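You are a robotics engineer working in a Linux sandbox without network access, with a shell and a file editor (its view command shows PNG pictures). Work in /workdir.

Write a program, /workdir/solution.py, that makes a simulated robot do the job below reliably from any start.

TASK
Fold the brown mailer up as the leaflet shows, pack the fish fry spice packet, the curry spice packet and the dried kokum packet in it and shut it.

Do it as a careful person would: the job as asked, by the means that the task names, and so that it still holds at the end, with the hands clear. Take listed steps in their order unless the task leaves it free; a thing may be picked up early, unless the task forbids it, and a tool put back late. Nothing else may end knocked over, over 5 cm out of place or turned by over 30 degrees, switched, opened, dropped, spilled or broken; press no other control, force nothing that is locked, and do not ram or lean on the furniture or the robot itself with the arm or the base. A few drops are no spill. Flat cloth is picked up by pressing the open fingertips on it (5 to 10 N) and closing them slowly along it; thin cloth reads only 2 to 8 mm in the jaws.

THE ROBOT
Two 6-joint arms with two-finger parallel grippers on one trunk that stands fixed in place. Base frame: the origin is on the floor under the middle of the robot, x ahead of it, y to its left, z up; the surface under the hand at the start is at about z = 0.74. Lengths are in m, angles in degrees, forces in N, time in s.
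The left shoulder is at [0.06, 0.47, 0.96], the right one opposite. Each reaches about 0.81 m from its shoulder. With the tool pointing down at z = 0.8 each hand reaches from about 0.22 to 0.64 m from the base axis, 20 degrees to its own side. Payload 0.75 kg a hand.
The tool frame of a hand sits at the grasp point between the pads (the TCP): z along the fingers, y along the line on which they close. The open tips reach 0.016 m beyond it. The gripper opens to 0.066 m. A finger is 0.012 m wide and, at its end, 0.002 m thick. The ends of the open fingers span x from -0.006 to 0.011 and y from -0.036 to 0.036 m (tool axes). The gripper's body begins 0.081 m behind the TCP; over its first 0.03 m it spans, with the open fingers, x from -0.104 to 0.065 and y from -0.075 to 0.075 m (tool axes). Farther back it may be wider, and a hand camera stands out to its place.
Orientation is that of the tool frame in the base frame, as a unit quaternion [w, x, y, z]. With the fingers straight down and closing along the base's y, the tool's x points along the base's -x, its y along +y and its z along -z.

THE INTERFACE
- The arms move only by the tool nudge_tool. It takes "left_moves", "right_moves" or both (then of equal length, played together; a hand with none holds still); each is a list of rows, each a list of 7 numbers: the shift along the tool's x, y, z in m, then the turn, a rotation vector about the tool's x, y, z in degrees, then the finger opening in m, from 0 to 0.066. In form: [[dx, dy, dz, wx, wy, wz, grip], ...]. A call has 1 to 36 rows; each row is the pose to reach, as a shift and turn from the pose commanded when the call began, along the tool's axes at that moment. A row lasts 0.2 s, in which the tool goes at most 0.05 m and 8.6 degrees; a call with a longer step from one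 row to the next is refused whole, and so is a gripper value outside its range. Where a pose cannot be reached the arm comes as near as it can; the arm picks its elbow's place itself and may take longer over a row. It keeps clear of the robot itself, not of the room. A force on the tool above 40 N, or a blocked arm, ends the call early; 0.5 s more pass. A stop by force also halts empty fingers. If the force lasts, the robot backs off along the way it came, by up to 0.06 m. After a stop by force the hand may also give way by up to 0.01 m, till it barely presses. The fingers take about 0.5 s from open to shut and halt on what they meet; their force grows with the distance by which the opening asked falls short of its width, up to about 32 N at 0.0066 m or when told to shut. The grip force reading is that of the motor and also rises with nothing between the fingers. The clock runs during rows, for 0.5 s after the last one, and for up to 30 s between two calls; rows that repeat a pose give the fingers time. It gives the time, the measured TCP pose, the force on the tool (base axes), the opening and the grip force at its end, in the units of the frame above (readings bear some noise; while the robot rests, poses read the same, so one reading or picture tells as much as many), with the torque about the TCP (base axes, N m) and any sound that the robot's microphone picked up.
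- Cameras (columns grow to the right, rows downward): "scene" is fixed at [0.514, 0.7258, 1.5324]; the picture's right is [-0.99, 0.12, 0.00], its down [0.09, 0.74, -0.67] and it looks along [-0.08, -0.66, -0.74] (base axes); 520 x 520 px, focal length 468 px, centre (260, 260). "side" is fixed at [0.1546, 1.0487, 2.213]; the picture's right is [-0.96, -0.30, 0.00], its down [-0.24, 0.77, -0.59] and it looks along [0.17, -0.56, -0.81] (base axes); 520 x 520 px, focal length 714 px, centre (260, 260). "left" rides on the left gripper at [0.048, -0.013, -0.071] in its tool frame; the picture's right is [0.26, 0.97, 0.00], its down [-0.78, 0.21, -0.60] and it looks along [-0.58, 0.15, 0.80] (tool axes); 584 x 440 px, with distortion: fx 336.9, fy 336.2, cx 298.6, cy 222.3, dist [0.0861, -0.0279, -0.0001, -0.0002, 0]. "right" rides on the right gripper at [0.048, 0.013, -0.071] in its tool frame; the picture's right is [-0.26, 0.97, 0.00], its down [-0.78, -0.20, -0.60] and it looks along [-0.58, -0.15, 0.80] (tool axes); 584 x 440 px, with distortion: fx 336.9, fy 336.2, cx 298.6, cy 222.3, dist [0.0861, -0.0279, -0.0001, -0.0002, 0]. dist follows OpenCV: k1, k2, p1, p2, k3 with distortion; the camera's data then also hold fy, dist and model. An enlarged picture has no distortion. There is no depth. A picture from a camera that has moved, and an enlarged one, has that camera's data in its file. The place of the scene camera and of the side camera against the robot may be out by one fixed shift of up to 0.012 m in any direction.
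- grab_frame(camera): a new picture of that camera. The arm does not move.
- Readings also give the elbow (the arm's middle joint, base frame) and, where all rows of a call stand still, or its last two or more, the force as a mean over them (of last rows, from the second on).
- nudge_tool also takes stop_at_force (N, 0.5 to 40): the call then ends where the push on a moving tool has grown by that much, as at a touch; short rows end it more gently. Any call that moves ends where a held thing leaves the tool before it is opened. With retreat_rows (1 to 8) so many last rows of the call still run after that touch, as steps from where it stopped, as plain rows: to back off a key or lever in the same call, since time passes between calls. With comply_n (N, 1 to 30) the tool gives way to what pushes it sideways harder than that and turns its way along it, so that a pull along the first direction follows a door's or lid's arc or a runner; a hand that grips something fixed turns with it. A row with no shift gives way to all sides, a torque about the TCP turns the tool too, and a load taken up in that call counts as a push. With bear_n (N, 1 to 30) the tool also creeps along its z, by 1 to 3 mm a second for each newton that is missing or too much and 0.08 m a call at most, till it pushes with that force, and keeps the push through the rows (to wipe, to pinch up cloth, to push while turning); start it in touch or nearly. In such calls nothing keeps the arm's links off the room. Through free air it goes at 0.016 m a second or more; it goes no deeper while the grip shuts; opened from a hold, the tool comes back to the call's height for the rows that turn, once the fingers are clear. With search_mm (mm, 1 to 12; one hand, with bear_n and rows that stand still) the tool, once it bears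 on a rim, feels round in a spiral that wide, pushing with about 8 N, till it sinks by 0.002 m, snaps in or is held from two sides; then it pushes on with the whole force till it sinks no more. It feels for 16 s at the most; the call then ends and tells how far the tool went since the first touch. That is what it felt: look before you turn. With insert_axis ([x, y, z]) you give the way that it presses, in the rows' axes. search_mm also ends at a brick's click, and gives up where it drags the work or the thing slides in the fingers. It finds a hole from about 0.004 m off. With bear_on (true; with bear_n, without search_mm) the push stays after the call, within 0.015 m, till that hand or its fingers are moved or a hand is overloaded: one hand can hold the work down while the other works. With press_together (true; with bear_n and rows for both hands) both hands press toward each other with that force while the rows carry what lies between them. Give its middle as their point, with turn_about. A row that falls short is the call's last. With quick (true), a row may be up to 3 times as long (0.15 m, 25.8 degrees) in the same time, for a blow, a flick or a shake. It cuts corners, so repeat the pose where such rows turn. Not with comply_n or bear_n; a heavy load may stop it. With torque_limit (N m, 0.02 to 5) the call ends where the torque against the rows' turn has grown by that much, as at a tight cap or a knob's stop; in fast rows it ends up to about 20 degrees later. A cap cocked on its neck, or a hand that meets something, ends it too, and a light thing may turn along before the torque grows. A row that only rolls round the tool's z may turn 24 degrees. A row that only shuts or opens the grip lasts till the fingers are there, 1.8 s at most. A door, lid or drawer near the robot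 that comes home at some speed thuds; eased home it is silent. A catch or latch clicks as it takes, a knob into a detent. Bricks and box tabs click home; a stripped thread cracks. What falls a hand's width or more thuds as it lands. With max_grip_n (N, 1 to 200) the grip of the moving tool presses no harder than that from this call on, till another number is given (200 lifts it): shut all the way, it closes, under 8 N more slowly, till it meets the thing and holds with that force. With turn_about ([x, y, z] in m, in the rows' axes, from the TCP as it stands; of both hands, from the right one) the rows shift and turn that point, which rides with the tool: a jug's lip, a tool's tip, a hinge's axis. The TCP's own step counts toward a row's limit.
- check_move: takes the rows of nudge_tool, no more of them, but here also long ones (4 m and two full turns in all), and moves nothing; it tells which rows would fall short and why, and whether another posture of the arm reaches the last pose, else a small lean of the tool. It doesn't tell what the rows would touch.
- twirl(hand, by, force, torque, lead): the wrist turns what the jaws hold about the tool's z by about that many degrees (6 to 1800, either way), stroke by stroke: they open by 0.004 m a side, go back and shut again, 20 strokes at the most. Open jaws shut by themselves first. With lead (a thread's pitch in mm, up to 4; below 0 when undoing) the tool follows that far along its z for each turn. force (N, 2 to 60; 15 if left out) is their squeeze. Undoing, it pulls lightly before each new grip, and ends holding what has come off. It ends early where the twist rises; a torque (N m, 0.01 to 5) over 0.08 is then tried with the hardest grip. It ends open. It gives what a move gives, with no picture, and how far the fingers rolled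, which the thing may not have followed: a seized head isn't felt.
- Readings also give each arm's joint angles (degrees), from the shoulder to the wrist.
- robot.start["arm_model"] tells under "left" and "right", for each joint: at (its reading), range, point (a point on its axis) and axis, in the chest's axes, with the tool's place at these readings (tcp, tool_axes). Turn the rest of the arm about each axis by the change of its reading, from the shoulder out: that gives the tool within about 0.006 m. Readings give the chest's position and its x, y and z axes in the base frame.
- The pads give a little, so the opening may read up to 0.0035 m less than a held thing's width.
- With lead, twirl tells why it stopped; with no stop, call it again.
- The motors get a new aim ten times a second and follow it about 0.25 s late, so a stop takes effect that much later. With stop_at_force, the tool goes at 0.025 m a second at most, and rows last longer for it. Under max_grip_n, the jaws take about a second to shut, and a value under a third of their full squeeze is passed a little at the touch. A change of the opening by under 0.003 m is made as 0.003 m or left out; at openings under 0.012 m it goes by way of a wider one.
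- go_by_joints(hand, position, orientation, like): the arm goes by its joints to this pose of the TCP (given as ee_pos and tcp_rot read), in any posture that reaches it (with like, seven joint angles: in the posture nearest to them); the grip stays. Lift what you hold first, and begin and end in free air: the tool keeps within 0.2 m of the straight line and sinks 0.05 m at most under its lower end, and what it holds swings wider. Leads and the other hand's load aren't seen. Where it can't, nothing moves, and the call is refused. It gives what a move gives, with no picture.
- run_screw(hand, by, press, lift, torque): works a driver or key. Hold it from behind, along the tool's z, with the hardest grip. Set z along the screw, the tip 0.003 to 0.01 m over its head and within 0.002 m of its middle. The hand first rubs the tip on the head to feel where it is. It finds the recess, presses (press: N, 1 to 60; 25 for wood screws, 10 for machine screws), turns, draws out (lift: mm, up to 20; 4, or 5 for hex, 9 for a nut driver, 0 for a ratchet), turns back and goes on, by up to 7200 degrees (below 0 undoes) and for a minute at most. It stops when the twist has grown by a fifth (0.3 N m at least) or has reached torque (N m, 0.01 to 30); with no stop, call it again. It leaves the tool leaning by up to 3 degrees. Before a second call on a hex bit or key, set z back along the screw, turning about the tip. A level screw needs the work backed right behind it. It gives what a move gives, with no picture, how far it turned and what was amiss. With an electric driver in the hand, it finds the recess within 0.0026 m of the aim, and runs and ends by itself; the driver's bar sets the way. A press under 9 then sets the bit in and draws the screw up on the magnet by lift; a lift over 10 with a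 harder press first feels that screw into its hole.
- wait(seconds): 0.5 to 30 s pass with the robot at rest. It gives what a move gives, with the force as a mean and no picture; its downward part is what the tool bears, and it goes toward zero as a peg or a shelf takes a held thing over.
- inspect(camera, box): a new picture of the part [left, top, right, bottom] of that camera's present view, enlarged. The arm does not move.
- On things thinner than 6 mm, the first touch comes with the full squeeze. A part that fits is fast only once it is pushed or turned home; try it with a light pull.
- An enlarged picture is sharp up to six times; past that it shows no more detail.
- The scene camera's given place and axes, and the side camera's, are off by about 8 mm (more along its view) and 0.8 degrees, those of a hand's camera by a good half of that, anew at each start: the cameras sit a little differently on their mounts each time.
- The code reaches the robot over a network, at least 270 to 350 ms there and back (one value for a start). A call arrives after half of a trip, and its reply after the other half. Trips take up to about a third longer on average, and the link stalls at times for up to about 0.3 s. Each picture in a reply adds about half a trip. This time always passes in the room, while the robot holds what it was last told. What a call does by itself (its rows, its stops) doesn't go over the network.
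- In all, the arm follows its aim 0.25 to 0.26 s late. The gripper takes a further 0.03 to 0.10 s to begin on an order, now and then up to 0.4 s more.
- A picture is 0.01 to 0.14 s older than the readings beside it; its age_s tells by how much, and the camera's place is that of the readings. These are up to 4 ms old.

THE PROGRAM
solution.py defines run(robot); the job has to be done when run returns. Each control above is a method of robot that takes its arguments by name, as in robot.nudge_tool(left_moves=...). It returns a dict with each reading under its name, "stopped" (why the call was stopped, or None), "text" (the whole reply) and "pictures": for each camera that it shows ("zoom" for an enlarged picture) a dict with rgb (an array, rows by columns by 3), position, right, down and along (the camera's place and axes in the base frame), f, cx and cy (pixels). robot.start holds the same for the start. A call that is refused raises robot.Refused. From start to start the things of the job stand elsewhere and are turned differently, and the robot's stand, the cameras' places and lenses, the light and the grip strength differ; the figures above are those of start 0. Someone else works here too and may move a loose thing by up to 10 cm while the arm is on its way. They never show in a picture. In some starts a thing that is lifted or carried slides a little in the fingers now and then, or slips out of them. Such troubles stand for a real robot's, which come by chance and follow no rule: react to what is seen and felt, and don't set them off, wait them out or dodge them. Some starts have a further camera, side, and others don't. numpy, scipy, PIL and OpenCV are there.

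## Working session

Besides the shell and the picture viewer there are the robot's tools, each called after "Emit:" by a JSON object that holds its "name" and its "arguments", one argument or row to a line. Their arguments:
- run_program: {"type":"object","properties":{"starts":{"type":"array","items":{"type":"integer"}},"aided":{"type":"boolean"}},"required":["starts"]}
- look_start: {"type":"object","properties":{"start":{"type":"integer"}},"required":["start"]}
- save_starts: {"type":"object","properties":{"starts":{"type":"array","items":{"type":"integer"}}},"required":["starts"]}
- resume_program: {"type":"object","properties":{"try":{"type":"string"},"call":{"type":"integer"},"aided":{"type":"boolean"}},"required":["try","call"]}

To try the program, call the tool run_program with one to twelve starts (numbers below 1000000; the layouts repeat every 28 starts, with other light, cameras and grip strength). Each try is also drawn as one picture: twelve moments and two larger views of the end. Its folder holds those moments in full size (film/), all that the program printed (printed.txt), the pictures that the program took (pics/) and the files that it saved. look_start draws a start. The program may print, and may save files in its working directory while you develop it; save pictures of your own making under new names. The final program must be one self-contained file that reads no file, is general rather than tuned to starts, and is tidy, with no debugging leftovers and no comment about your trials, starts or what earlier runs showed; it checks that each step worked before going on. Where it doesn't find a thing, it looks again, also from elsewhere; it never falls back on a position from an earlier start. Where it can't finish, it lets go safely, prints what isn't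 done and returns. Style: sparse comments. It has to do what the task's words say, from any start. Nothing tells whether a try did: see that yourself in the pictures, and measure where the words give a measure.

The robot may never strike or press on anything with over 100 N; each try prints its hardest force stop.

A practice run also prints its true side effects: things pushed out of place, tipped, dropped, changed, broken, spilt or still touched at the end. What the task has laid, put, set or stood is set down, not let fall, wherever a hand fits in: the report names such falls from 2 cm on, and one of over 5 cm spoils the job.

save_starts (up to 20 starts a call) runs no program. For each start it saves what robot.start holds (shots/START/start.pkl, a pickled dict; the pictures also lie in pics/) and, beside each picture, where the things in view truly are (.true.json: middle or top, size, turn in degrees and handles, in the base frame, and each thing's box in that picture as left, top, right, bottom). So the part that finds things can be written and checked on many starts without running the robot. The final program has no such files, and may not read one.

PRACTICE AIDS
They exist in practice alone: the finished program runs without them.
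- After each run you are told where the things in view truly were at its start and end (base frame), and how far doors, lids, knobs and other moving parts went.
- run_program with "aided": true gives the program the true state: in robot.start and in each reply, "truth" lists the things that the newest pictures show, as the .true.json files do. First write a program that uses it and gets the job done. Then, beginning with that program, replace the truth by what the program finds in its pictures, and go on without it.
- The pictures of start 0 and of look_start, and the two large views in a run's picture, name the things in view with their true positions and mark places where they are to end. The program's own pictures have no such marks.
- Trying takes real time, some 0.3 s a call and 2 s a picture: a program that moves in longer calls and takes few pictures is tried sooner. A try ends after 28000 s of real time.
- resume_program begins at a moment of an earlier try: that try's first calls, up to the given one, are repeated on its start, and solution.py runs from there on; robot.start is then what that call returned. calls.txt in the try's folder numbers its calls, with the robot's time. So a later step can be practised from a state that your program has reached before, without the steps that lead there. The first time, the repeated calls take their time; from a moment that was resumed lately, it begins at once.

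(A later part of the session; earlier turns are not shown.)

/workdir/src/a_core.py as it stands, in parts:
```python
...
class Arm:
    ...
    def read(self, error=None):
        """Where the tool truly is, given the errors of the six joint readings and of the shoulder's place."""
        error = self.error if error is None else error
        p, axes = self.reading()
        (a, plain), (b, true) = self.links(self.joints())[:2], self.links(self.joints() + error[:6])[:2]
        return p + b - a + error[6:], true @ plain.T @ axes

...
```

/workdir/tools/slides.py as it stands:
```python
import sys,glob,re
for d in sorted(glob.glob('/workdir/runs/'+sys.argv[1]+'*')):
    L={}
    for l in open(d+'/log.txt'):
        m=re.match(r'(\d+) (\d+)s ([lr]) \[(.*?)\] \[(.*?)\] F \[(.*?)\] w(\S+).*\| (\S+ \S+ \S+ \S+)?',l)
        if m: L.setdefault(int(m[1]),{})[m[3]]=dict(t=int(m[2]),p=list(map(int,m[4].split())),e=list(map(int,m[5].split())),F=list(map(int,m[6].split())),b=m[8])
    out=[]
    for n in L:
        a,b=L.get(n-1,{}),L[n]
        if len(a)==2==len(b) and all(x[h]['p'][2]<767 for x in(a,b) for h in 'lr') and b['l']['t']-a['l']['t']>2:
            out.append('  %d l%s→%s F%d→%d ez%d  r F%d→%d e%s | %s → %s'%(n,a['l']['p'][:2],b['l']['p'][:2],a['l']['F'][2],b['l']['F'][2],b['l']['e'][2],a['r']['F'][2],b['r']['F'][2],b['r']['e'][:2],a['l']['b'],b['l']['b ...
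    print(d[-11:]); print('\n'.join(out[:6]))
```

Emit:
{"name": "run_program", "arguments": {
  "starts": [13,17,21,2],
  "aided": true
}}

```text
start 13: the program ran to its end; ended at 158 s after 82 calls; force stops 0; side effects: none; picture: runs/082_start13/film.png
truly, at the start (base frame, m): brown mailer middle [0.31, 0.157, 0.741], turned -105.0 degrees; fish fry spice packet middle [0.359, -0.209, 0.752], turned -75.0 degrees; brown mailer inside top [0.314, 0.156, 0.743], turned -105.0 degrees; curry spice packet middle [0.452, -0.19, 0.752], turned -82.0 degrees; dried kokum packet middle [0.545, -0.17, 0.752], turned -76.0 degrees; brown mailer back wall middle [0.395, 0.133, 0.741], turned to -0.0 degrees (shut 90.0, open 0.0); brown mailer lid middle [0.478, 0.11, 0.741], turned to -0.0 degrees (shut 90.0, open 0.0); brown mailer left back ear middle [0.426, 0.252, 0.741], turned to 0.0 degrees (shut 90.0, open 0.0); brown mailer right back ear middle [0.36, 0.015, 0.741], turned to 0.0 degrees (shut 90.0, open 0.0); narrow parcel tray middle [0.452, -0.19, 0.745], turned -78.0 degrees; brown mailer left lid wing middle [0.509, 0.225, 0.741], turned to 0.0 degrees (shut 90.0, open 0.0); brown mailer right lid wing middle [0.445, -0.004, 0.741], turned to 0.0 degrees (shut 90.0, open 0.0); brown mailer left outer wall middle [0.347, 0.292, 0.741], turned to -0.0 degrees (shut 90.0, open 0.0); brown mailer right outer wall middle [0.272, 0.022, 0.741], turned to -0.0 degrees (shut 90.0, open 0.0); brown mailer front wall middle [0.225, 0.18, 0.741], turned to -0.0 degrees (shut 90.0, open 0.0); brown mailer tuck flap middle [0.558, 0.088, 0.741], turned to -0.0 degrees (shut 90.0, open 0.0)
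truly, at the end (base frame, m): brown mailer middle [0.382, 0.231, 0.741], turned -92.0 degrees; fish fry spice packet middle [0.359, -0.209, 0.752], turned -75.0 degrees; brown mailer inside top [0.386, 0.231, 0.743], turned -92.0 degrees; curry spice packet middle [0.452, -0.19, 0.752], turned -82.0 degrees; dried kokum packet middle [0.545, -0.17, 0.752], turned -76.0 degrees; brown mailer right front ear middle [0.29, 0.112, 0.742], turned to 1.1 degrees (shut 90.0, open 0.0); brown mailer right outer wall middle [0.376, 0.091, 0.742], turned to 0.1 degrees (shut 90.0, open 0.0); brown mailer front wall middle [0.294, 0.235, 0.742], turned to 0.4 degrees (shut 90.0, open 0.0); brown mailer right back ear middle [0.44, 0.106, 0.775], turned to -12.7 degrees (shut 90.0, open 0.0); brown mailer back wall middle [0.441, 0.228, 0.777], turned to 78.7 degrees (shut 90.0, open 0.0); brown mailer right wall top middle [0.374, 0.051, 0.742], turned to -0.1 degrees (shut 90.0, open 0.0); brown mailer right lid wing middle [0.478, 0.108, 0.847], turned to -10.0 degrees (shut 90.0, open 0.0); brown mailer lid middle [0.48, 0.227, 0.851], turned to -28.9 degrees (shut 90.0, open 0.0); brown mailer right inner wall middle [0.373, 0.012, 0.742], turned to 0.1 degrees (shut 90.0, open 0.0); brown mailer left front ear middle [0.301, 0.357, 0.742], turned to 0.1 degrees (shut 90.0, open 0.0); brown mailer left lid wing middle [0.486, 0.345, 0.849], turned to -3.8 degrees (shut 90.0, open 0.0)
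truly, parts that move: brown mailer back wall turns from 90 (shut) to 0 (open) degrees: -0 at the start, -0 to 147.3 on the way, 78.7 at the end; brown mailer lid turns from 90 (shut) to 0 (open) degrees: -0 at the start, -56 to 1 on the way, -28.9 at the end; brown mailer left back ear turns from 90 (shut) to 0 (open) degrees: 0 at the start, -27.9 to 0.1 on the way, -12.7 at the end; brown mailer right back ear turns from 90 (shut) to 0 (open) degrees: 0 at the start, -27.9 to 0.9 on the way, -12.7 at the end; brown mailer left lid wing turns from 90 (shut) to 0 (open) degrees: 0 at the start, -15.5 to 63.8 on the way, -3.8 at the end; brown mailer right lid wing turns from 90 (shut) to 0 (open) degrees: 0 at the start, -22.9 to 1.3 on the way, -10 at the end; brown mailer left outer wall turns from 90 (shut) to 0 (open) degrees: -0 at the start, -0 to 0.3 on the way, 0.2 at the end; brown mailer right outer wall turns from 90 (shut) to 0 (open) degrees: -0 at the start, -0 to 1 on the way, 0.1 at the end

start 17: the program ran to its end; ended at 143 s after 75 calls; force stops 0; side effects: none; picture: runs/082_start17/film.png
truly, at the start (base frame, m): brown mailer middle [0.309, 0.199, 0.741], turned -75.0 degrees; fish fry spice packet middle [0.572, -0.201, 0.752], turned 97.0 degrees; brown mailer inside top [0.313, 0.2, 0.743], turned -75.0 degrees; curry spice packet middle [0.477, -0.208, 0.752], turned 90.0 degrees; dried kokum packet middle [0.382, -0.214, 0.752], turned 96.0 degrees; brown mailer back wall middle [0.394, 0.222, 0.741], turned to -0.0 degrees (shut 90.0, open 0.0); brown mailer right back ear middle [0.424, 0.103, 0.741], turned to 0.0 degrees (shut 90.0, open 0.0); brown mailer lid middle [0.477, 0.244, 0.741], turned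 to -0.0 degrees (shut 90.0, open 0.0); brown mailer right outer wall middle [0.345, 0.064, 0.741], turned to -0.0 degrees (shut 90.0, open 0.0); brown mailer right lid wing middle [0.507, 0.129, 0.741], turned to 0.0 degrees (shut 90.0, open 0.0); brown mailer front wall middle [0.224, 0.177, 0.741], turned to -0.0 degrees (shut 90.0, open 0.0); brown mailer left back ear middle [0.361, 0.34, 0.741], turned to 0.0 degrees (shut 90.0, open 0.0); brown mailer right wall top middle [0.355, 0.026, 0.741], turned to 0.0 degrees (shut 90.0, open 0.0); brown mailer right front ear middle [0.257, 0.058, 0.741], turned to -0.0 degrees (shut 90.0, open 0.0); brown mailer left outer wall middle [0.273, 0.335, 0.741], turned to -0.0 degrees (shut 90.0, open 0.0); brown mailer left lid wing middle [0.446, 0.359, 0.741], turned to 0.0 degrees (shut 90.0, open 0.0)
truly, at the end (base frame, m): brown mailer middle [0.387, 0.23, 0.741], turned -92.0 degrees; fish fry spice packet middle [0.572, -0.201, 0.752], turned 97.0 degrees; brown mailer inside top [0.391, 0.23, 0.743], turned -92.0 degrees; curry spice packet middle [0.477, -0.208, 0.752], turned 90.0 degrees; dried kokum packet middle [0.382, -0.214, 0.752], turned 96.0 degrees; brown mailer right front ear middle [0.297, 0.11, 0.742], turned to 0.3 degrees (shut 90.0, open 0.0); brown mailer right outer wall middle [0.383, 0.091, 0.742], turned to 0.0 degrees (shut 90.0, open 0.0); brown mailer front wall middle [0.299, 0.233, 0.742], turned to 0.1 degrees (shut 90.0, open 0.0); brown mailer right back ear middle [0.448, 0.107, 0.775], turned to -17.8 degrees (shut 90.0, open 0.0); brown mailer back wall middle [0.445, 0.229, 0.778], turned to 79.6 degrees (shut 90.0, open 0.0); brown mailer right wall top middle [0.381,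 0.051, 0.742], turned to -0.1 degrees (shut 90.0, open 0.0); brown mailer right lid wing middle [0.483, 0.109, 0.847], turned to -10.0 degrees (shut 90.0, open 0.0); brown mailer lid middle [0.484, 0.227, 0.851], turned to -30.2 degrees (shut 90.0, open 0.0); brown mailer right inner wall middle [0.38, 0.012, 0.742], turned to 0.1 degrees (shut 90.0, open 0.0); brown mailer left lid wing middle [0.488, 0.346, 0.85], turned to -2.4 degrees (shut 90.0, open 0.0); brown mailer left front ear middle [0.304, 0.356, 0.742], turned to 0.0 degrees (shut 90.0, open 0.0)
truly, parts that move: brown mailer back wall turns from 90 (shut) to 0 (open) degrees: -0 at the start, -0 to 149.9 on the way, 79.6 at the end; brown mailer right back ear turns from 90 (shut) to 0 (open) degrees: 0 at the start, -38.5 to 0.4 on the way, -17.8 at the end; brown mailer lid turns from 90 (shut) to 0 (open) degrees: -0 at the start, -60.2 to 2 on the way, -30.2 at the end; brown mailer right outer wall turns from 90 (shut) to 0 (open) degrees: -0 at the start, -0 to 0.4 on the way, 0 at the end; brown mailer right lid wing turns from 90 (shut) to 0 (open) degrees: 0 at the start, -22.9 to 0.1 on the way, -10 at the end; brown mailer front wall turns from 90 (shut) to 0 (open) degrees: -0 at the start, -0 to 0.1 on the way, 0.1 at the end; brown mailer left back ear turns from 90 (shut) to 0 (open) degrees: 0 at the start, -38.8 to 0.1 on the way, -18 at the end; brown mailer right wall top turns from 90 (shut) to 0 (open) degrees: 0 at the start, -0.3 to 0 on the way, -0.1 at the end

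start 21: the program ran to its end; ended at 143 s after 74 calls; force stops 0; side effects: none; picture: runs/082_start21/film.png
truly, at the start (base frame, m): brown mailer middle [0.273, 0.084, 0.741], turned -72.0 degrees; fish fry spice packet middle [0.565, -0.291, 0.752], turned 119.0 degrees; brown mailer inside top [0.277, 0.085, 0.743], turned -72.0 degrees; curry spice packet middle [0.479, -0.332, 0.752], turned 112.0 degrees; dried kokum packet middle [0.394, -0.374, 0.752], turned 118.0 degrees; narrow parcel tray middle [0.479, -0.332, 0.745], turned 116.0 degrees; brown mailer back wall middle [0.357, 0.112, 0.741], turned to -0.0 degrees (shut 90.0, open 0.0); brown mailer front wall middle [0.19, 0.057, 0.741], turned to -0.0 degrees (shut 90.0, open 0.0); brown mailer right outer wall middle [0.317, -0.049, 0.741], turned to -0.0 degrees (shut 90.0, open 0.0); brown mailer right back ear middle [0.394, -0.005, 0.741], turned to 0.0 degrees (shut 90.0, open 0.0); brown mailer right front ear middle [0.23, -0.06, 0.741], turned to -0.0 degrees (shut 90.0, open 0.0); brown mailer right wall top middle [0.33, -0.087, 0.741], turned to 0.0 degrees (shut 90.0, open 0.0); brown mailer right inner wall middle [0.342, -0.124, 0.741], turned to 0.0 degrees (shut 90.0, open 0.0); brown mailer left outer wall middle [0.229, 0.217, 0.741], turned to -0.0 degrees (shut 90.0, open 0.0); brown mailer lid middle [0.439, 0.139, 0.741], turned to -0.0 degrees (shut 90.0, open 0.0); brown mailer left back ear middle [0.317, 0.228, 0.741], turned to 0.0 degrees (shut 90.0, open 0.0)
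truly, at the end (base frame, m): brown mailer middle [0.387, 0.235, 0.741], turned -90.0 degrees; fish fry spice packet middle [0.565, -0.291, 0.752], turned 119.0 degrees; brown mailer inside top [0.391, 0.235, 0.743], turned -90.0 degrees; curry spice packet middle [0.479, -0.332, 0.752], turned 112.0 degrees; dried kokum packet middle [0.394, -0.374, 0.752], turned 118.0 degrees; brown mailer right front ear middle [0.299, 0.113, 0.742], turned to 0.2 degrees (shut 90.0, open 0.0); brown mailer right outer wall middle [0.386, 0.095, 0.742], turned to 0.0 degrees (shut 90.0, open 0.0); brown mailer front wall middle [0.299, 0.236, 0.742], turned to 0.1 degrees (shut 90.0, open 0.0); brown mailer back wall middle [0.446, 0.235, 0.777], turned to 77.8 degrees (shut 90.0, open 0.0); brown mailer right back ear middle [0.452, 0.113, 0.774], turned to -19.4 degrees (shut 90.0, open 0.0); brown mailer right wall top middle [0.385, 0.055, 0.742], turned to -0.1 degrees (shut 90.0, open 0.0); brown mailer right lid wing middle [0.488, 0.116, 0.847], turned to -10.4 degrees (shut 90.0, open 0.0); brown mailer lid middle [0.486, 0.234, 0.851], turned to -28.5 degrees (shut 90.0, open 0.0); brown mailer right inner wall middle [0.385, 0.016, 0.742], turned to 0.1 degrees (shut 90.0, open 0.0); brown mailer left lid wing middle [0.487, 0.353, 0.849], turned to -3.4 degrees (shut 90.0, open 0.0); brown mailer left front ear middle [0.301, 0.358, 0.742], turned to 0.0 degrees (shut 90.0, open 0.0)
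truly, parts that move: brown mailer back wall turns from 90 (shut) to 0 (open) degrees: -0 at the start, -0 to 151.1 on the way, 77.8 at the end; brown mailer front wall turns from 90 (shut) to 0 (open) degrees: -0 at the start, -0 to 0.1 on the way, 0.1 at the end; brown mailer right outer wall turns from 90 (shut) to 0 (open) degrees: -0 at the start, -0 to 0.2 on the way, 0 at the end; brown mailer right back ear turns from 90 (shut) to 0 (open) degrees: 0 at the start, -38.6 to 0 on the way, -19.4 at the end; brown mailer right front ear turns from 90 (shut) to 0 (open) degrees: -0 at the start, -0 to 0.2 on the way, 0.2 at the end; brown mailer right wall top turns from 90 (shut) to 0 (open) degrees: 0 at the start, -0.1 to 0 on the way, -0.1 at the end; brown mailer right inner wall turns from 90 (shut) to 0 (open) degrees: 0 at the start, 0 to 0.1 on the way, 0.1 at the end; brown mailer left outer wall turns from 90 (shut) to 0 (open) degrees: -0 at the start, -0 to 0.1 on the way, 0.1 at the end

start 2: the program ran to its end; ended at 158 s after 84 calls; force stops 0; side effects: none; picture: runs/082_start2/film.png
truly, at the start (base frame, m): brown mailer middle [0.364, 0.18, 0.741], turned -88.0 degrees; fish fry spice packet middle [0.482, -0.341, 0.752], turned 43.0 degrees; brown mailer inside top [0.368, 0.18, 0.743], turned -88.0 degrees; curry spice packet middle [0.42, -0.269, 0.752], turned 36.0 degrees; dried kokum packet middle [0.359, -0.197, 0.752], turned 42.0 degrees; narrow parcel tray middle [0.42, -0.269, 0.745], turned 40.0 degrees; brown mailer right outer wall middle [0.368, 0.04, 0.741], turned to -0.0 degrees (shut 90.0, open 0.0); brown mailer right front ear middle [0.281, 0.055, 0.741], turned to -0.0 degrees (shut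 90.0, open 0.0); brown mailer right wall top middle [0.37, 0.001, 0.741], turned to 0.0 degrees (shut 90.0, open 0.0); brown mailer right back ear middle [0.454, 0.06, 0.741], turned to 0.0 degrees (shut 90.0, open 0.0); brown mailer right inner wall middle [0.371, -0.038, 0.741], turned to 0.0 degrees (shut 90.0, open 0.0); brown mailer front wall middle [0.277, 0.178, 0.741], turned to -0.0 degrees (shut 90.0, open 0.0); brown mailer back wall middle [0.452, 0.183, 0.741], turned to -0.0 degrees (shut 90.0, open 0.0); brown mailer right lid wing middle [0.541, 0.067, 0.741], turned to 0.0 degrees (shut 90.0, open 0.0); brown mailer lid middle [0.539, 0.186, 0.741], turned to -0.0 degrees (shut 90.0, open 0.0); brown mailer left front ear middle [0.274, 0.3, 0.741], turned to -0.0 degrees (shut 90.0, open 0.0)
truly, at the end (base frame, m): brown mailer middle [0.389, 0.227, 0.741], turned -94.0 degrees; fish fry spice packet middle [0.482, -0.341, 0.752], turned 43.0 degrees; brown mailer inside top [0.393, 0.226, 0.743], turned -94.0 degrees; curry spice packet middle [0.42, -0.269, 0.752], turned 36.0 degrees; dried kokum packet middle [0.359, -0.197, 0.752], turned 42.0 degrees; brown mailer right front ear middle [0.294, 0.11, 0.743], turned to 1.1 degrees (shut 90.0, open 0.0); brown mailer right outer wall middle [0.379, 0.087, 0.742], turned to 0.0 degrees (shut 90.0, open 0.0); brown mailer front wall middle [0.301, 0.233, 0.742], turned to 1.1 degrees (shut 90.0, open 0.0); brown mailer right back ear middle [0.445, 0.101, 0.774], turned to -17.8 degrees (shut 90.0, open 0.0); brown mailer back wall middle [0.447, 0.222, 0.777], turned to 78.6 degrees (shut 90.0, open 0.0); brown mailer right wall top middle [0.376, 0.047, 0.742], turned to -0.1 degrees (shut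 90.0, open 0.0); brown mailer right lid wing middle [0.481, 0.101, 0.848], turned to -6.0 degrees (shut 90.0, open 0.0); brown mailer lid middle [0.488, 0.22, 0.85], turned to -30.7 degrees (shut 90.0, open 0.0); brown mailer right inner wall middle [0.374, 0.008, 0.742], turned to 0.0 degrees (shut 90.0, open 0.0); brown mailer left front ear middle [0.311, 0.355, 0.742], turned to 0.2 degrees (shut 90.0, open 0.0); brown mailer left lid wing middle [0.497, 0.338, 0.848], turned to -3.7 degrees (shut 90.0, open 0.0)
truly, parts that move: brown mailer right outer wall turns from 90 (shut) to 0 (open) degrees: -0 at the start, -0 to 0.5 on the way, 0 at the end; brown mailer right front ear turns from 90 (shut) to 0 (open) degrees: -0 at the start, -0 to 1.3 on the way, 1.1 at the end; brown mailer right wall top turns from 90 (shut) to 0 (open) degrees: 0 at the start, -0.1 to 0 on the way, -0.1 at the end; brown mailer right back ear turns from 90 (shut) to 0 (open) degrees: 0 at the start, -38.5 to 0.1 on the way, -17.8 at the end; brown mailer right inner wall turns from 90 (shut) to 0 (open) degrees: 0 at the start, 0 to 0.1 on the way, 0 at the end; brown mailer front wall turns from 90 (shut) to 0 (open) degrees: -0 at the start, -0 to 1.2 on the way, 1.1 at the end; brown mailer back wall turns from 90 (shut) to 0 (open) degrees: -0 at the start, -0 to 149.8 on the way, 78.6 at the end; brown mailer right lid wing turns from 90 (shut) to 0 (open) degrees: 0 at the start, -17.7 to 1.2 on the way, -6 at the end
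```

```bash
cd /workdir && python3 tools/slides.py 082 | cut -c1-220; for s in 13 2; do grep -v "^##" runs/082_start$s/log.txt | awk '$1>=49 && $1<=62' | cut -c1-120; done
```

```text
082_start13
  16 l[506, 229]→[470, 366] F17→7 ez0  r F17→4 e[-8, -4] | 310 157 0 -15/0 → 298 239 0 0/0
  62 l[287, 267]→[404, 265] F19→8 ez1  r F16→7 e[3, -8] | 298 236 -1 -1/0 → 383 234 -1 -3/0
082_start17
  16 l[449, 362]→[476, 362] F12→7 ez0  r F17→10 e[4, -1] | 309 199 0 15/0 → 305 227 0 5/0
  55 l[289, 253]→[405, 265] F12→8 ez1  r F18→6 e[1, -8] | 301 224 -1 4/0 → 387 234 -1 -2/0
/082_start2
  16 l[535, 311]→[515, 365] F14→10 ez0  r F20→5 e[-8, -2] | 364 180 0 2/0 → 340 238 0 0/0
  63 l[384, 450]→[468, 445] F15→2 ez0  r F15→6 e[0, -6] | 339 234 0 -1/0 → 392 234 0 -6/0
082_start21
  16 l[404, 252]→[481, 374] F12→8 ez1  r F11→6 e[-5, -4] | 273 84 0 18/0 → 298 246 0 0/0
  54 l[287, 269]→[404, 262] F14→10 ez0  r F18→6 e[4, -10] | 296 243 -1 0/0 → 390 237 -1 -2/0
49 82s l [487 359 773] [0 1 1] F [2 0 1] w36.0  | 301 238 -1 -2/0 lwing=30
50 83s l [487 358 773] [0 1 1] F [1 1 2] w2.1  | 301 238 -1 -2/0 lwing=44
51 91s l [338 373 880] [2 2 1] F [ 5 -1 -3] w2.1  | 299 239 -1 -1/0 back=92 lwing=12
52 94s l [337 373 880] [1 2 1] F [ 5  0 -3] w2.1  | 299 239 -1 -1/0 back=92 lwing=11
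53 96s l [432 371 850] [-1  2 -1] F [-4  1  0] w2.1  | 299 239 -1 -1/0 back=47 lwing=20
54 98s l [432 371 851] [-1  2 -1] F [-2  0  0] w36.0  | 299 239 -1 -1/0 back=44 lwing=22
55 100s l [436 441 883] [0 2 1] F [-2 -1 -1] w36.0  | 299 239 -1 -1/0 back=44 lwing=22
56 102s r [294 187 861] [-3  2  2] F [ 0  0 -2] w0.0  | 298 236 -1 -1/0 back=43 lwing=22
57 103s l [260 410 936] [-2  1 -1] F [2 1 0] w66.1  | 298 236 -1 -1/0 back=43
59 106s l [289 265 848] [-2  0  0] F [-2  2  0] w0.0  | 298 236 -1 -1/0 back=43 lwing=22
59 106s r [296  19 849] [ 3 -2  0] F [ 3  5 -2] w0.0  | 298 236 -1 -1/0 back=43 lwing=22
60 108s l [287 266 766] [-3  1 -1] F [0 0 2] w0.0  | 298 236 -1 -1/0 back=43
60 108s r [297  21 769] [4 0 0] F [0 1 1] w0.0  | 298 236 -1 -1/0 back=43
61 109s l [287 267 760] [-3  2  1] F [-1  1 19] w0.0  | 298 236 -1 -1/0 back=43
61 109s r [295  17 760] [ 2 -4  0] F [-1 -2 16] w0.0  | 298 236 -1 -1/0 back=43
62 115s l [404 265 760] [1 1 1] F [-6  2  8] w0.0  | 383 234 -1 -3/0 back=40
62 115s r [383  10 762] [ 3 -8  1] F [-4 -2  7] w0.0  | 383 234 -1 -3/0 back=40
49 79s l [533 403 824] [0 1 1] F [-4 -1  2] w35.8  | 342 238 -1 -2/0 lwing=30
50 82s l [532 356 772] [ 0 -1  1] F [ 1 -1  1] w35.8  | 342 238 -1 -2/0 lwing=30
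51 83s l [531 357 772] [0 0 0] F [3 1 0] w1.9  | 342 238 -1 -2/0 lwing=45
52 91s l [383 375 879] [ 2  4 -1] F [ 6  2 -4] w1.9  | 336 240 0 2/0 back=88 lid=2 lwing=8
53 94s l [383 375 879] [ 2  4 -1] F [ 4  2 -5] w1.9  | 336 240 0 2/0 back=88 lid=2 lwing=8
54 96s l [475 371 850] [-2  2 -2] F [-5  2  0] w1.9  | 340 238 -1 -1/0 back=48 lwing=20
55 98s l [476 370 850] [-2  2 -2] F [0 0 0] w35.8  | 340 238 -1 -1/0 back=41 lwing=20
56 100s l [480 438 882] [0 0 0] F [ 0  0 -2] w35.8  | 340 238 -1 -1/0 back=41 lwing=20
57 102s r [325 183 865] [ 0 -1  1] F [ 1  0 -2] w0.0  | 339 234 -1 -1/0 back=40 lwing=20
58 103s l [302 410 937] [0 1 0] F [3 0 0] w65.9  | 339 234 -1 -1/0 back=40
60 107s l [386 451 849] [0 1 1] F [-3  1  0] w0.0  | 339 234 -1 -1/0 lwing=20
60 107s r [338  17 849] [ 2 -1  0] F [ 3  5 -2] w0.0  | 339 234 -1 -1/0 lwing=20
61 108s l [386 450 769] [0 1 2] F [1 0 2] w0.0  | 339 234 -1 -1/0 lwing=20
61 108s r [337  17 770] [1 0 1] F [1 0 1] w0.0  | 339 234 -1 -1/0 lwing=20
62 110s l [384 450 759] [-2  0  0] F [ 0  0 15] w0.0  | 339 234 0 -1/0 lwing=20
62 110s r [336  15 762] [ 0 -3  1] F [-1 -4 15] w0.0  | 339 234 0 -1/0 lwing=20
```

```bash
cd /workdir && grep -v "pinched up\|pushed up\|dragged up\|hover up\|landed up\|closed up" runs/080_start6/notes.txt | sed -n 9,110p | cut -c1-190
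```

```text
12 19s >> back_wall
19 look l 150/m138 -3 -0 -0.3
25 look l 128/m113 -3 -1 -0.6
hold off [ 1. -3.  6.]
30 pried -8.8/0.3 1.1/0.2 40.6/47.0 | 340 246 0 0/0 lwing=8
33 look l 50/42/45 -4 -2 -0.3 lwing=4(8)
38 pried -7.6/0.4 1.4/0.3 38.9/48.7 | 342 247 1 -1/1 lwing=64
41 look l 43/53/53/m27/m38/m38 -3 -1 -0.4 lwing=30(30)
46 look l 57 -3 -1 -0.7 lwing=30(30)
hold off [-1. -5.  4.]
49 pinched 2.0 | 342 246 -1 -1/0 lwing=45
51 farthest w 2.0 | 338 248 -1 1/0 back=89 lid=2 lwing=10
57 look l 129/140/142/m116/m126/m126 -3 -0 -0.6 back=41(40) lwing=10?
64 look l 129/m117 -3 -1 0.1 back=37 lwing=10?
68 look l 130 -3 -1 0.2 back=37(37) lwing=12? rwing=3(1)
hold off [ 1. -2.  4.]
71 pinched 2.0 | 406 246 -1 -8/0 back=38 lwing=23
73 farthest w 2.6 | 400 250 -1 -4/0 back=146 lbe=-24 lid=-54 lwing=-20 rbe=-24 rwing=-16
79 look l 73/160/156 -4 -2 -0.6 back=79(78) lid=-28(-28) lbe=-13 lwing=5(-4)? rbe=-11(-10) rwing=-2(-3)
79 153s >> front_wall
TROUBLE the right hand cannot reach [0.41 0.17 0.76] [('front_wall', 1100), ('lift_front', 1063), ('hold', 875), ('press', 859), ('go', 294), ('rows', 196), ('command', 174), ('nearest', 155
82 158s >> trouble1
90 look l 158/160/133/107 -5 -1 -0.4 front=11(0) back=79(78) lid=-29(-28) tuck=-3(0) lbe=-13(-10) lwing=14(-4)? rbe=-11
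90 172s >> back_wall1
90 172s >> front_wall1
95 look l 144/m128 -5 -2 -0.4 front=9(0) back=78(78) lid=-28(-28) tuck=-3 lbe=-13 lwing=19(-4)? rbe=-11(-10) rwing=-1(-3)
hold off [-1. -3.  6.]
101 front held | 401 245 -1 -7/0 back=78 lbe=-10 lid=-28 rbe=-10 rwing=-3
105 look l 140/99/95/91 -5 -3 0.2 back=77(78) lid=-29(-28) tuck=-3? lbe=-10(-10) lwing=17(-4)? rbe=-11(-10) rwing=0(-3)
110 look l 146 -3 -2 0.1 back=78(77) lid=-30(-28) tuck=-3? lbe=-12? lwing=22? rbe=-10(-10) rwing=-1(-3)
hold off [-4. -1.  5.]
115 pried -7.2/-0.5 -0.3/-0.3 26.4/42.5 | 400 243 -1 -6/0 back=77 lfe=64 rbe=-10 rwing=-3
118 look l 119/123/127 -3 -2 -0.7 back=77(77) lid=-30(-28)? tuck=-3? lfe=29(30) lbe=-12? lwing=23? rbe=-11(-10) rwing=-1(-3)?
121 pinched 2.0 | 400 243 -1 -6/0 back=77 lfe=50 rbe=-10 rwing=-3
122 farthest w 7.9 | 405 244 1 -9/1 back=77 front=38 lbe=-10 lfe=45 rbe=-10 rout=2
127 look l 86/118 -5 -1 -0.1 front=18(17) back=77(77) lid=-29(-28) tuck=-3? lfe=31(30) lbe=-12 lwing=23? rbe=-11(-10) rwing=-1(-3)
132 look l 131 -6 -1 -0.3 front=18(17) back=77(76) lid=-30(-28) tuck=-3? lfe=31(30) lbe=-12 lwing=22? rbe=-11(-10) rwing=-1(-3)
hold off [ 2. -3.  6.]
137 front held | 410 240 -1 -13/0 back=76 front=137 lbe=-10 lfe=-5 lid=-28 rbe=-10 rfe=-5 rwing=-3
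141 look l -43/-32/3/15/m52/m77/m129/m134 -4 -3 0.2 front=82(80) back=76(76) lid=-29(-28) tuck=-3? lfe=5(6) lbe=-11 lwing=22(-4)? rfe=-7(-1) rbe=-10(-10) rwing=-0(-3)
150 look l 142/m129 -4 -2 -0.1 front=77 back=76 lid=-28 lfe=7(6) lbe=-13(-10) lwing=28(-4)? rfe=-7(-1)? rbe=-10(-10) rwing=-1(-3)
151 303s >> hold_front1
153 look l 208 -5 -2 -0.2 front=80 back=75 lid=-28 lfe=8(6) lbe=-9 lwing=28(-4)? rfe=-5(-1) rbe=-10(-10) rwing=-2(-3)
156 front pinched 2.6 | 398 240 0 -5/0 back=73 front=89 lfe=6 rbe=-10
158 look l 174/m163 -5 -2 -0.4 front=88(88) back=74(73) lid=-29 lfe=8(6) lbe=-9 lwing=31? rbe=-10(-10)
158 313s >> left_ears1
161 flap pinched 3.6 | 401 237 0 -7/0 back=73 front=89 lbe=-10 lfe=172 rbe=-10
162 flap free | 400 236 0 -7/0 back=73 front=89 lbe=-10 lfe=93 rbe=-10
164 look l 164 -4 -1 -0.0 front=89(89) back=74(73) lid=-29 lfe=95(93) lbe=-8 lwing=31? rbe=-10(-10) rwing=-1(-3)
167 flap pinched 3.6 | 400 235 -1 -7/0 back=88 front=90 lbe=172 lfe=93 lwing=-7 rbe=-10
168 flap free | 400 235 -1 -7/0 back=80 front=90 lbe=94 lfe=93 lwing=-4 rbe=-10
170 look l 133 -4 -2 -0.3 front=89(90) back=81(80) lid=-29 tuck=-4? lfe=97(93) lbe=95(94) lwing=31(-4)? rbe=-10(-10) rwing=-1(-3)
170 339s >> left_side1
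172 look l 38/21/30/21/116/139/148 -4 -3 -0.5 front=89(90) back=80(80) lid=-28(-28) tuck=-5? lfe=95(93) lbe=95 lwing=-7 rbe=-10(-10) rwing=-2(-3)
177 pried -7.4/0.1 0.6/0.0 17.9/48.8 | 400 235 -1 -7/0 back=80 front=90 lbe=94 lfe=93 lin=26 ltop=16 rbe=-10
180 look l 73/73/74 -2 -4 -0.5 front=89(90) back=81(80) lid=-30(-28) tuck=-5? lfe=95(93) lbe=93 ltop=3? lin=6(7)? lwing=-9 rbe=-10(-10)? rwing=-2(-3)?
183 rolled | 400 234 -1 -8/0 back=79 front=90 lbe=90 lfe=93 lin=130 lout=90 ltop=24 lwing=-4 rbe=-10
183 369s >> left_latch1
193 pressed up [32.3 99.6 76.5] low [-10.7  91.4  53.8] F [ -2. -10.  25.] click 0 | 398 236 -1 -6/0 back=79 front=89 lbe=89 lfe=90 lid=-28 lin=111 lout=90 ltop=66 lwing=-4
195 pressed up [29.4 99.7 74.9] low [-13.2  94.3  52.5] F [-6. -8. 28.] click 0 | 395 239 -1 -4/0 back=80 front=89 lbe=90 lfe=90 lid=-28 lin=112 lout=90 ltop=68 lwing=-4
207 pressed up [ 31.8 103.1  75.9] low [-11.2  94.5  53.1] F [-5. -8. 28.] click 0 | 395 239 -1 -4/0 back=80 front=88 lbe=89 lfe=90 lid=-28 lin=110 lout=90 ltop=69 lwing=-4
209 pressed up [ 19.  109.   55.9] low [-23.6 102.4  35.9] F [-1. -7.  1.] click 0 | 384 247 0 3/0 back=80 front=88 lbe=90 lfe=90 lid=-28 lin=113 lout=90 ltop=67 lwing=-4
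221 pressed up [ 27.7 106.5  69.4] low [-15.1  97.7  47.6] F [-3. -8. 21.] click 0 | 388 243 -1 -1/0 back=79 front=89 lbe=90 lfe=90 lid=-29 lin=119 lout=90 ltop=59 lwing=-4
233 pressed up [ 28.2 105.8  69.5] low [-14.6  97.   47.8] F [-4. -7. 23.] click 0 | 389 242 -1 -2/0 back=79 front=90 lbe=90 lfe=90 lid=-29 lin=119 lout=90 ltop=59 lwing=-4
245 pressed up [ 28.6 106.3  70.2] low [-14.   97.2  48. ] F [-2. -8. 24.] click 0 | 389 242 -1 -2/0 back=79 front=90 lbe=90 lfe=90 lid=-29 lin=119 lout=90 ltop=60 lwing=-4
247 pressed up [ 19.4 108.4  55.9] low [-22.6 102.1  35.9] F [-0. -8.  1.] click 0 | 382 247 -1 2/0 back=79 front=90 lbe=90 lfe=90 lid=-29 lin=119 lout=90 ltop=61 lwing=-4
259 pressed up [ 28.  107.5  69.2] low [-14.6  98.3  47.2] F [-3. -6. 21.] click 0 | 386 243 -1 -1/0 back=78 front=90 lbe=90 lfe=90 lid=-29 lin=120 lout=90 ltop=59 lwing=-4
271 pressed up [ 27.6 106.9  69.9] low [-15.   97.7  48.1] F [-4. -9. 22.] click 0 | 387 243 -1 -2/0 back=78 front=90 lbe=90 lfe=90 lid=-29 lin=120 lout=90 ltop=60 lwing=-4
TROUBLE the left side wall does not latch [('left_latch', 1276), ('latch', 1258)]
274 568s >> trouble2
282 look l 35/51/52/57/36/48/40/m76/m107/m107/m97/m82/m88/m88 -7 -2 0.7 front=85(80) back=76(76) lid=-28(-29) tuck=-3(0) lfe=93(90)? lbe=92(86)? lout=53(51) ltop=16(39)? lin=77(72)? lwing=-1
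282 582s >> back_wall2
282 582s >> front_wall2
283 582s >> hold_front2
285 look l 153/m138 -5 -2 0.1 front=82(80) back=77(76) lid=-30(-29) lfe=91(90)? lbe=92(86)? lout=52(51) ltop=22(39)? lin=84(72)? lwing=-10(-4)? rfe=-6 rbe=-10
288 front pinched 2.6 | 385 242 0 -1/0 back=75 front=90 lfe=90 lin=72 lout=51 ltop=39 rbe=-10 rwing=-3
290 look l 156/m142 -4 -1 -0.7 front=89(89) back=76(75) lid=-31 lfe=91(90)? lbe=90(86)? lout=52(51) ltop=29(39)? lin=81(72)? lwing=-9? rbe=-11(-10)
290 595s >> left_ears2
290 595s >> left_side2
292 look l 55/59/109/109/112/137/140 -3 -2 -0.4 front=88(88) back=76(75) lid=-29(-29) tuck=-4 lfe=96(90)? lbe=89? lout=52 ltop=28(39)? lin=82? lwing=-8 rbe=-9(-10) rwing=-2(-3)
294 rolled | 385 241 0 0/0 back=75 front=89 lbe=89 lfe=92 lin=107 lout=89 ltop=54 lwing=-4 rbe=-10
294 606s >> left_latch2
304 pressed up [32.1 97.2 76.7] low [-11.4  88.2  53.3] F [-5. -9. 33.] click 0 | 382 242 -1 1/0 back=76 front=88 lbe=89 lfe=90 lid=-29 lin=116 lout=90 ltop=55 lwing=-4
306 pressed up [31.  95.1 75. ] low [-12.5  89.4  51.9] F [ -2. -12.  25.] click 0 | 382 243 -1 2/0 back=76 front=88 lbe=90 lfe=90 lid=-29 lin=118 lout=90 ltop=55 lwing=-4
318 pressed up [32.1 98.9 76.8] low [-11.1  90.   53.7] F [-5. -9. 31.] click 0 | 380 243 -1 2/0 back=76 front=88 lbe=89 lfe=90 lid=-29 lin=116 lout=90 ltop=57 lwing=-4
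320 pressed up [31.5 96.3 74.9] low [-12.   90.7  52. ] F [ -2. -12.  25.] click 0 | 380 243 -1 2/0 back=77 front=88 lbe=90 lfe=90 lid=-29 lin=118 lout=90 ltop=58 lwing=-4
332 pressed up [ 31.9 100.4  76.2] low [-11.2  91.8  53.3] F [-4. -9. 29.] click 0 | 378 244 -1 3/0 back=77 front=89 lbe=90 lfe=90 lid=-29 lin=116 lout=90 ltop=60 lwing=-4
334 pressed up [30.6 99.4 74.1] low [-12.1  94.   51.7] F [ -5. -10.  26.] click 0 | 376 245 -1 4/0 back=78 front=89 lbe=90 lfe=90 lid=-29 lin=117 lout=90 ltop=61 lwing=-4
346 pressed up [ 30.5 103.5  70.3] low [-12.1  94.7  48.2] F [  0. -10.  19.] click 0 | 374 246 -1 5/0 back=78 front=89 lbe=90 lfe=90 lid=-29 lin=120 lout=90 ltop=59 lwing=-4
348 pressed up [ 21.7 106.3  57.6] low [-20.4 100.   37.3] F [  2. -10.   2.] click 0 | 367 250 0 9/0 back=78 front=89 lbe=90 lfe=90 lid=-29 lin=119 lout=90 ltop=60 lwing=-4
360 pressed up [ 28.5 103.8  69.7] low [-14.6  95.   47.7] F [ -3. -10.  19.] click 0 | 371 246 -1 5/0 back=78 front=90 lbe=90 lfe=90 lid=-29 lin=120 lout=90 ltop=59 lwing=-4
372 pressed up [ 29.1 103.4  70.4] low [-13.4  94.6  48.2] F [-1. -9. 20.] click 0 | 372 245 -1 5/0 back=78 front=90 lbe=90 lfe=90 lid=-29 lin=120 lout=90 ltop=60 lwing=-4
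374 pressed up [ 21.9 105.2  59.5] low [-20.   99.1  39.3] F [  2. -10.   1.] click 0 | 366 249 0 8/0 back=78 front=90 lbe=90 lfe=90 lid=-29 lin=119 lout=90 ltop=60 lwing=-4
386 pressed up [ 29.2 103.4  70. ] low [-13.6  94.7  48.3] F [ -1. -10.  19.] click 0 | 371 245 -1 5/0 back=79 front=90 lbe=90 lfe=90 lid=-29 lin=119 lout=90 ltop=60 lwing=-4
388 pressed up [ 22.9 105.5  59.2] low [-19.5  99.3  38.7] F [  2. -11.   2.] click 0 | 365 249 0 8/0 back=79 front=90 lbe=90 lfe=90 lid=-29 lin=119 lout=90 ltop=60 lwing=-4
TROUBLE the left side wall does not latch [('left_latch', 1276), ('latch', 1258)]
391 814s >> trouble3
399 look l 66/64/47/31/44/45/65/m94/m94/m73/m67/m106/m107/m99 -6 -2 0.5 front=83(80) back=76(76) lid=-29(-29) tuck=-3(-0) lfe=94(90)? lbe=80(86)? lout=51(51) ltop=39(39)? lin=71(72)? lwing=-
399 829s >> back_wall3
399 829s >> front_wall3
400 829s >> hold_front3
402 look l 156 -5 -0 0.2 front=82(80) back=78(76) lid=-31(-29) lfe=92(90)? lbe=79(86)? lout=52(51) ltop=36(39)? lin=74(72)? lwing=-11(-4)? rfe=-6 rbe=-9
```

```bash
cd /workdir && cat > tools/backs.py <<'E'
import sys,glob,re
for pre in sys.argv[1:]:
  for d in sorted(glob.glob('/workdir/runs/'+pre+'*')):
    t=open(d+'/notes.txt').read()
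    def g(pat,txt=t,k='back'):
        return [ (re.search(k+r'=(-?\d+)',l) or [0,'?'])[1] for l in txt.splitlines() if re.search(pat,l)]
    a=t.split('>> right_ears')[0]
    far=[l for l in a.splitlines() if 'farthest' in l and re.search(r'back=1\d\d',l)]
    if not far or 'rolled' not in a: continue
    print(d[-11:],'far',re.search(r'back=(\d+)',far[-1])[1],far[-1].split('|')[1].split('back')[0],'front',g('front held',a),'pinched',g('front pinched',a)[:1],g('front pinched',a)[:1] and [l for l in a.splitlines() if 'front pinched' in l][0].split('|')[1][:15],'ear',g('flap free',a)[-1:],'roll',g('rolled',a)[:1],'press',g('pressed up',a)[:6])
E
python3 tools/backs.py 072 073 079 080 | cut -c1-200
```

```text
072_start10 far 150  383 246 -1 0/0  front ['77'] pinched ['76']  395 232 1 -7/1 ear ['82'] roll ['82'] press ['82']
072_start11 far 150  386 238 -1 2/0  front ['77'] pinched ['76']  397 227 0 -4/0 ear ['82'] roll ['82'] press ['82', '87']
/072_start2 far 150  380 233 -1 0/0  front ['79'] pinched ['77']  392 227 0 -7/0 ear ['83'] roll ['82'] press ['82']
072_start25 far 150  375 235 -1 0/0  front ['78'] pinched ['77']  387 229 0 -7/1 ear ['83'] roll ['82'] press ['87']
/072_start3 far 150  390 242 -1 -2/0  front ['78'] pinched ['75']  385 239 0 -5/1 ear ['83'] roll ['82'] press ['83', '86']
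/072_start4 far 150  384 242 -1 0/0  front ['78'] pinched ['75']  380 238 0 -5/0 ear ['82'] roll ['82'] press ['82', '88']
/072_start6 far 148  380 245 -1 2/0  front ['78'] pinched ['75']  406 232 0 -8/1 ear ['81'] roll ['79'] press ['80', '80', '81', '81', '81']
/072_start8 far 151  376 245 -1 0/0  front ['78'] pinched ['77']  384 240 0 -6/1 ear ['83'] roll ['83'] press ['83', '88']
/072_start9 far 151  390 238 -1 1/0  front ['78'] pinched ['76']  396 232 0 -3/0 ear ['83'] roll ['82'] press ['83', '87']
/073_start1 far 150  384 247 -1 0/0  front ['77'] pinched ['75']  397 241 0 -7/1 ear ['?'] roll ['82'] press ['82', '82']
073_start12 far 150  382 240 -1 1/0  front ['77'] pinched ['76']  391 231 0 -4/0 ear ['83'] roll ['82'] press ['82', '88']
073_start13 far 146  391 238 -1 -1/0  front ['76'] pinched ['74']  401 230 0 -6/0 ear ['?'] roll ['78'] press ['80', '80', '80', '81', '80', '81']
073_start14 far 149  390 243 -1 0/0  front ['78'] pinched ['75']  377 236 0 -4/0 ear ['82'] roll ['81'] press ['82', '82']
073_start15 far 150  402 239 -1 -3/0  front ['77'] pinched ['76']  389 236 0 -5/0 ear ['?'] roll ['82'] press ['83', '86']
073_start16 far 149  395 242 -1 -1/0  front ['76'] pinched ['75']  405 235 0 -5/0 ear ['82'] roll ['81'] press ['81', '81']
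073_start19 far 150  393 236 -1 -2/0  front ['78'] pinched ['75']  382 232 0 -5/0 ear ['82'] roll ['80'] press ['81', '81', '81']
073_start20 far 150  392 238 -1 -3/0  front ['76'] pinched ['75']  401 219 1 -11/ ear ['82'] roll ['80'] press ['81', '81']
/073_start9 far 149  401 238 -1 -1/0  front ['76'] pinched ['75']  411 231 0 -6/0 ear ['82'] roll ['81'] press ['82']
/079_start0 far 150  394 244 -1 -3/0  front ['77'] pinched ['75']  388 234 0 -5/0 ear ['82'] roll ['82'] press ['82', '82']
079_start13 far 148  395 239 -1 -1/0  front ['78'] pinched ['75']  410 234 0 -9/0 ear ['81'] roll ['81'] press ['81', '88']
079_start17 far 151  394 241 -1 -2/0  front ['79', '77'] pinched ['75']  397 238 0 -6/0 ear ['83'] roll ['82'] press ['82', '87']
079_start18 far 151  390 245 -1 -1/0  front ['79'] pinched ['77']  396 242 0 -6/0 ear ['83'] roll ['82'] press ['82']
079_start21 far 151  398 242 -1 -2/0  front ['78'] pinched ['76']  403 232 0 -5/0 ear ['83'] roll ['82'] press ['82', '88']
079_start22 far 151  388 243 -1 -2/0  front ['78'] pinched ['76']  384 242 0 -5/0 ear ['83'] roll ['83'] press ['83', '87']
079_start23 far 151  394 244 -1 -3/0  front ['78'] pinched ['76']  384 238 0 -5/1 ear ['83'] roll ['82'] press ['82']
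079_start24 far 150  390 248 -1 -4/0  front ['78'] pinched ['76']  400 239 0 -11/ ear ['83'] roll ['82'] press ['82']
079_start26 far 150  394 241 -1 -1/0  front ['78'] pinched ['76']  402 236 0 -5/0 ear ['83'] roll ['82'] press ['82', '88']
079_start27 far 151  390 244 -1 0/0  front ['78'] pinched ['76']  401 235 0 -8/0 ear ['84'] roll ['83'] press ['83', '87']
/079_start5 far 150  389 241 -1 -3/0  front ['78'] pinched ['77']  399 234 0 -9/0 ear ['83'] roll ['82'] press ['83', '88']
/079_start7 far 151  386 239 -1 -2/0  front ['78'] pinched ['76']  395 235 0 -7/0 ear ['83'] roll ['82'] press ['87']
080_start17 far 150  390 239 -1 0/0  front ['78'] pinched ['76']  397 231 0 -6/1 ear ['83'] roll ['81'] press ['81']
/080_start2 far 150  384 234 -1 -1/0  front ['79'] pinched ['77']  397 227 0 -8/0 ear ['83'] roll ['82'] press ['82']
080_start21 far 151  400 241 -1 -1/0  front ['78'] pinched ['77']  403 236 0 -5/0 ear ['83'] roll ['83'] press ['83', '88']
080_start22 far 151  382 239 -1 0/0  front ['78'] pinched ['77']  389 232 0 -4/0 ear ['83'] roll ['82'] press ['82', '82']
080_start23 far 151  395 244 -1 -5/0  front ['78'] pinched ['77']  385 237 0 -6/0 ear ['83'] roll ['83'] press ['83', '87']
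080_start25 far 150  393 236 -1 -3/0  front ['78'] pinched ['76']  405 227 0 -10/ ear ['82'] roll ['81'] press ['81', '81']
080_start26 far 150  392 240 -1 -1/0  front ['78'] pinched ['77']  396 234 0 -5/0 ear ['83'] roll ['82'] press ['82', '87']
080_start27 far 151  392 244 -1 3/0  front ['78'] pinched ['76']  401 231 0 -3/0 ear ['83'] roll ['82'] press ['83', '86']
/080_start6 far 146  400 250 -1 -4/0  front ['78', '76'] pinched ['73']  398 240 0 -5/0 ear ['80'] roll ['79'] press ['79', '80', '80', '80', '79', '79']
```

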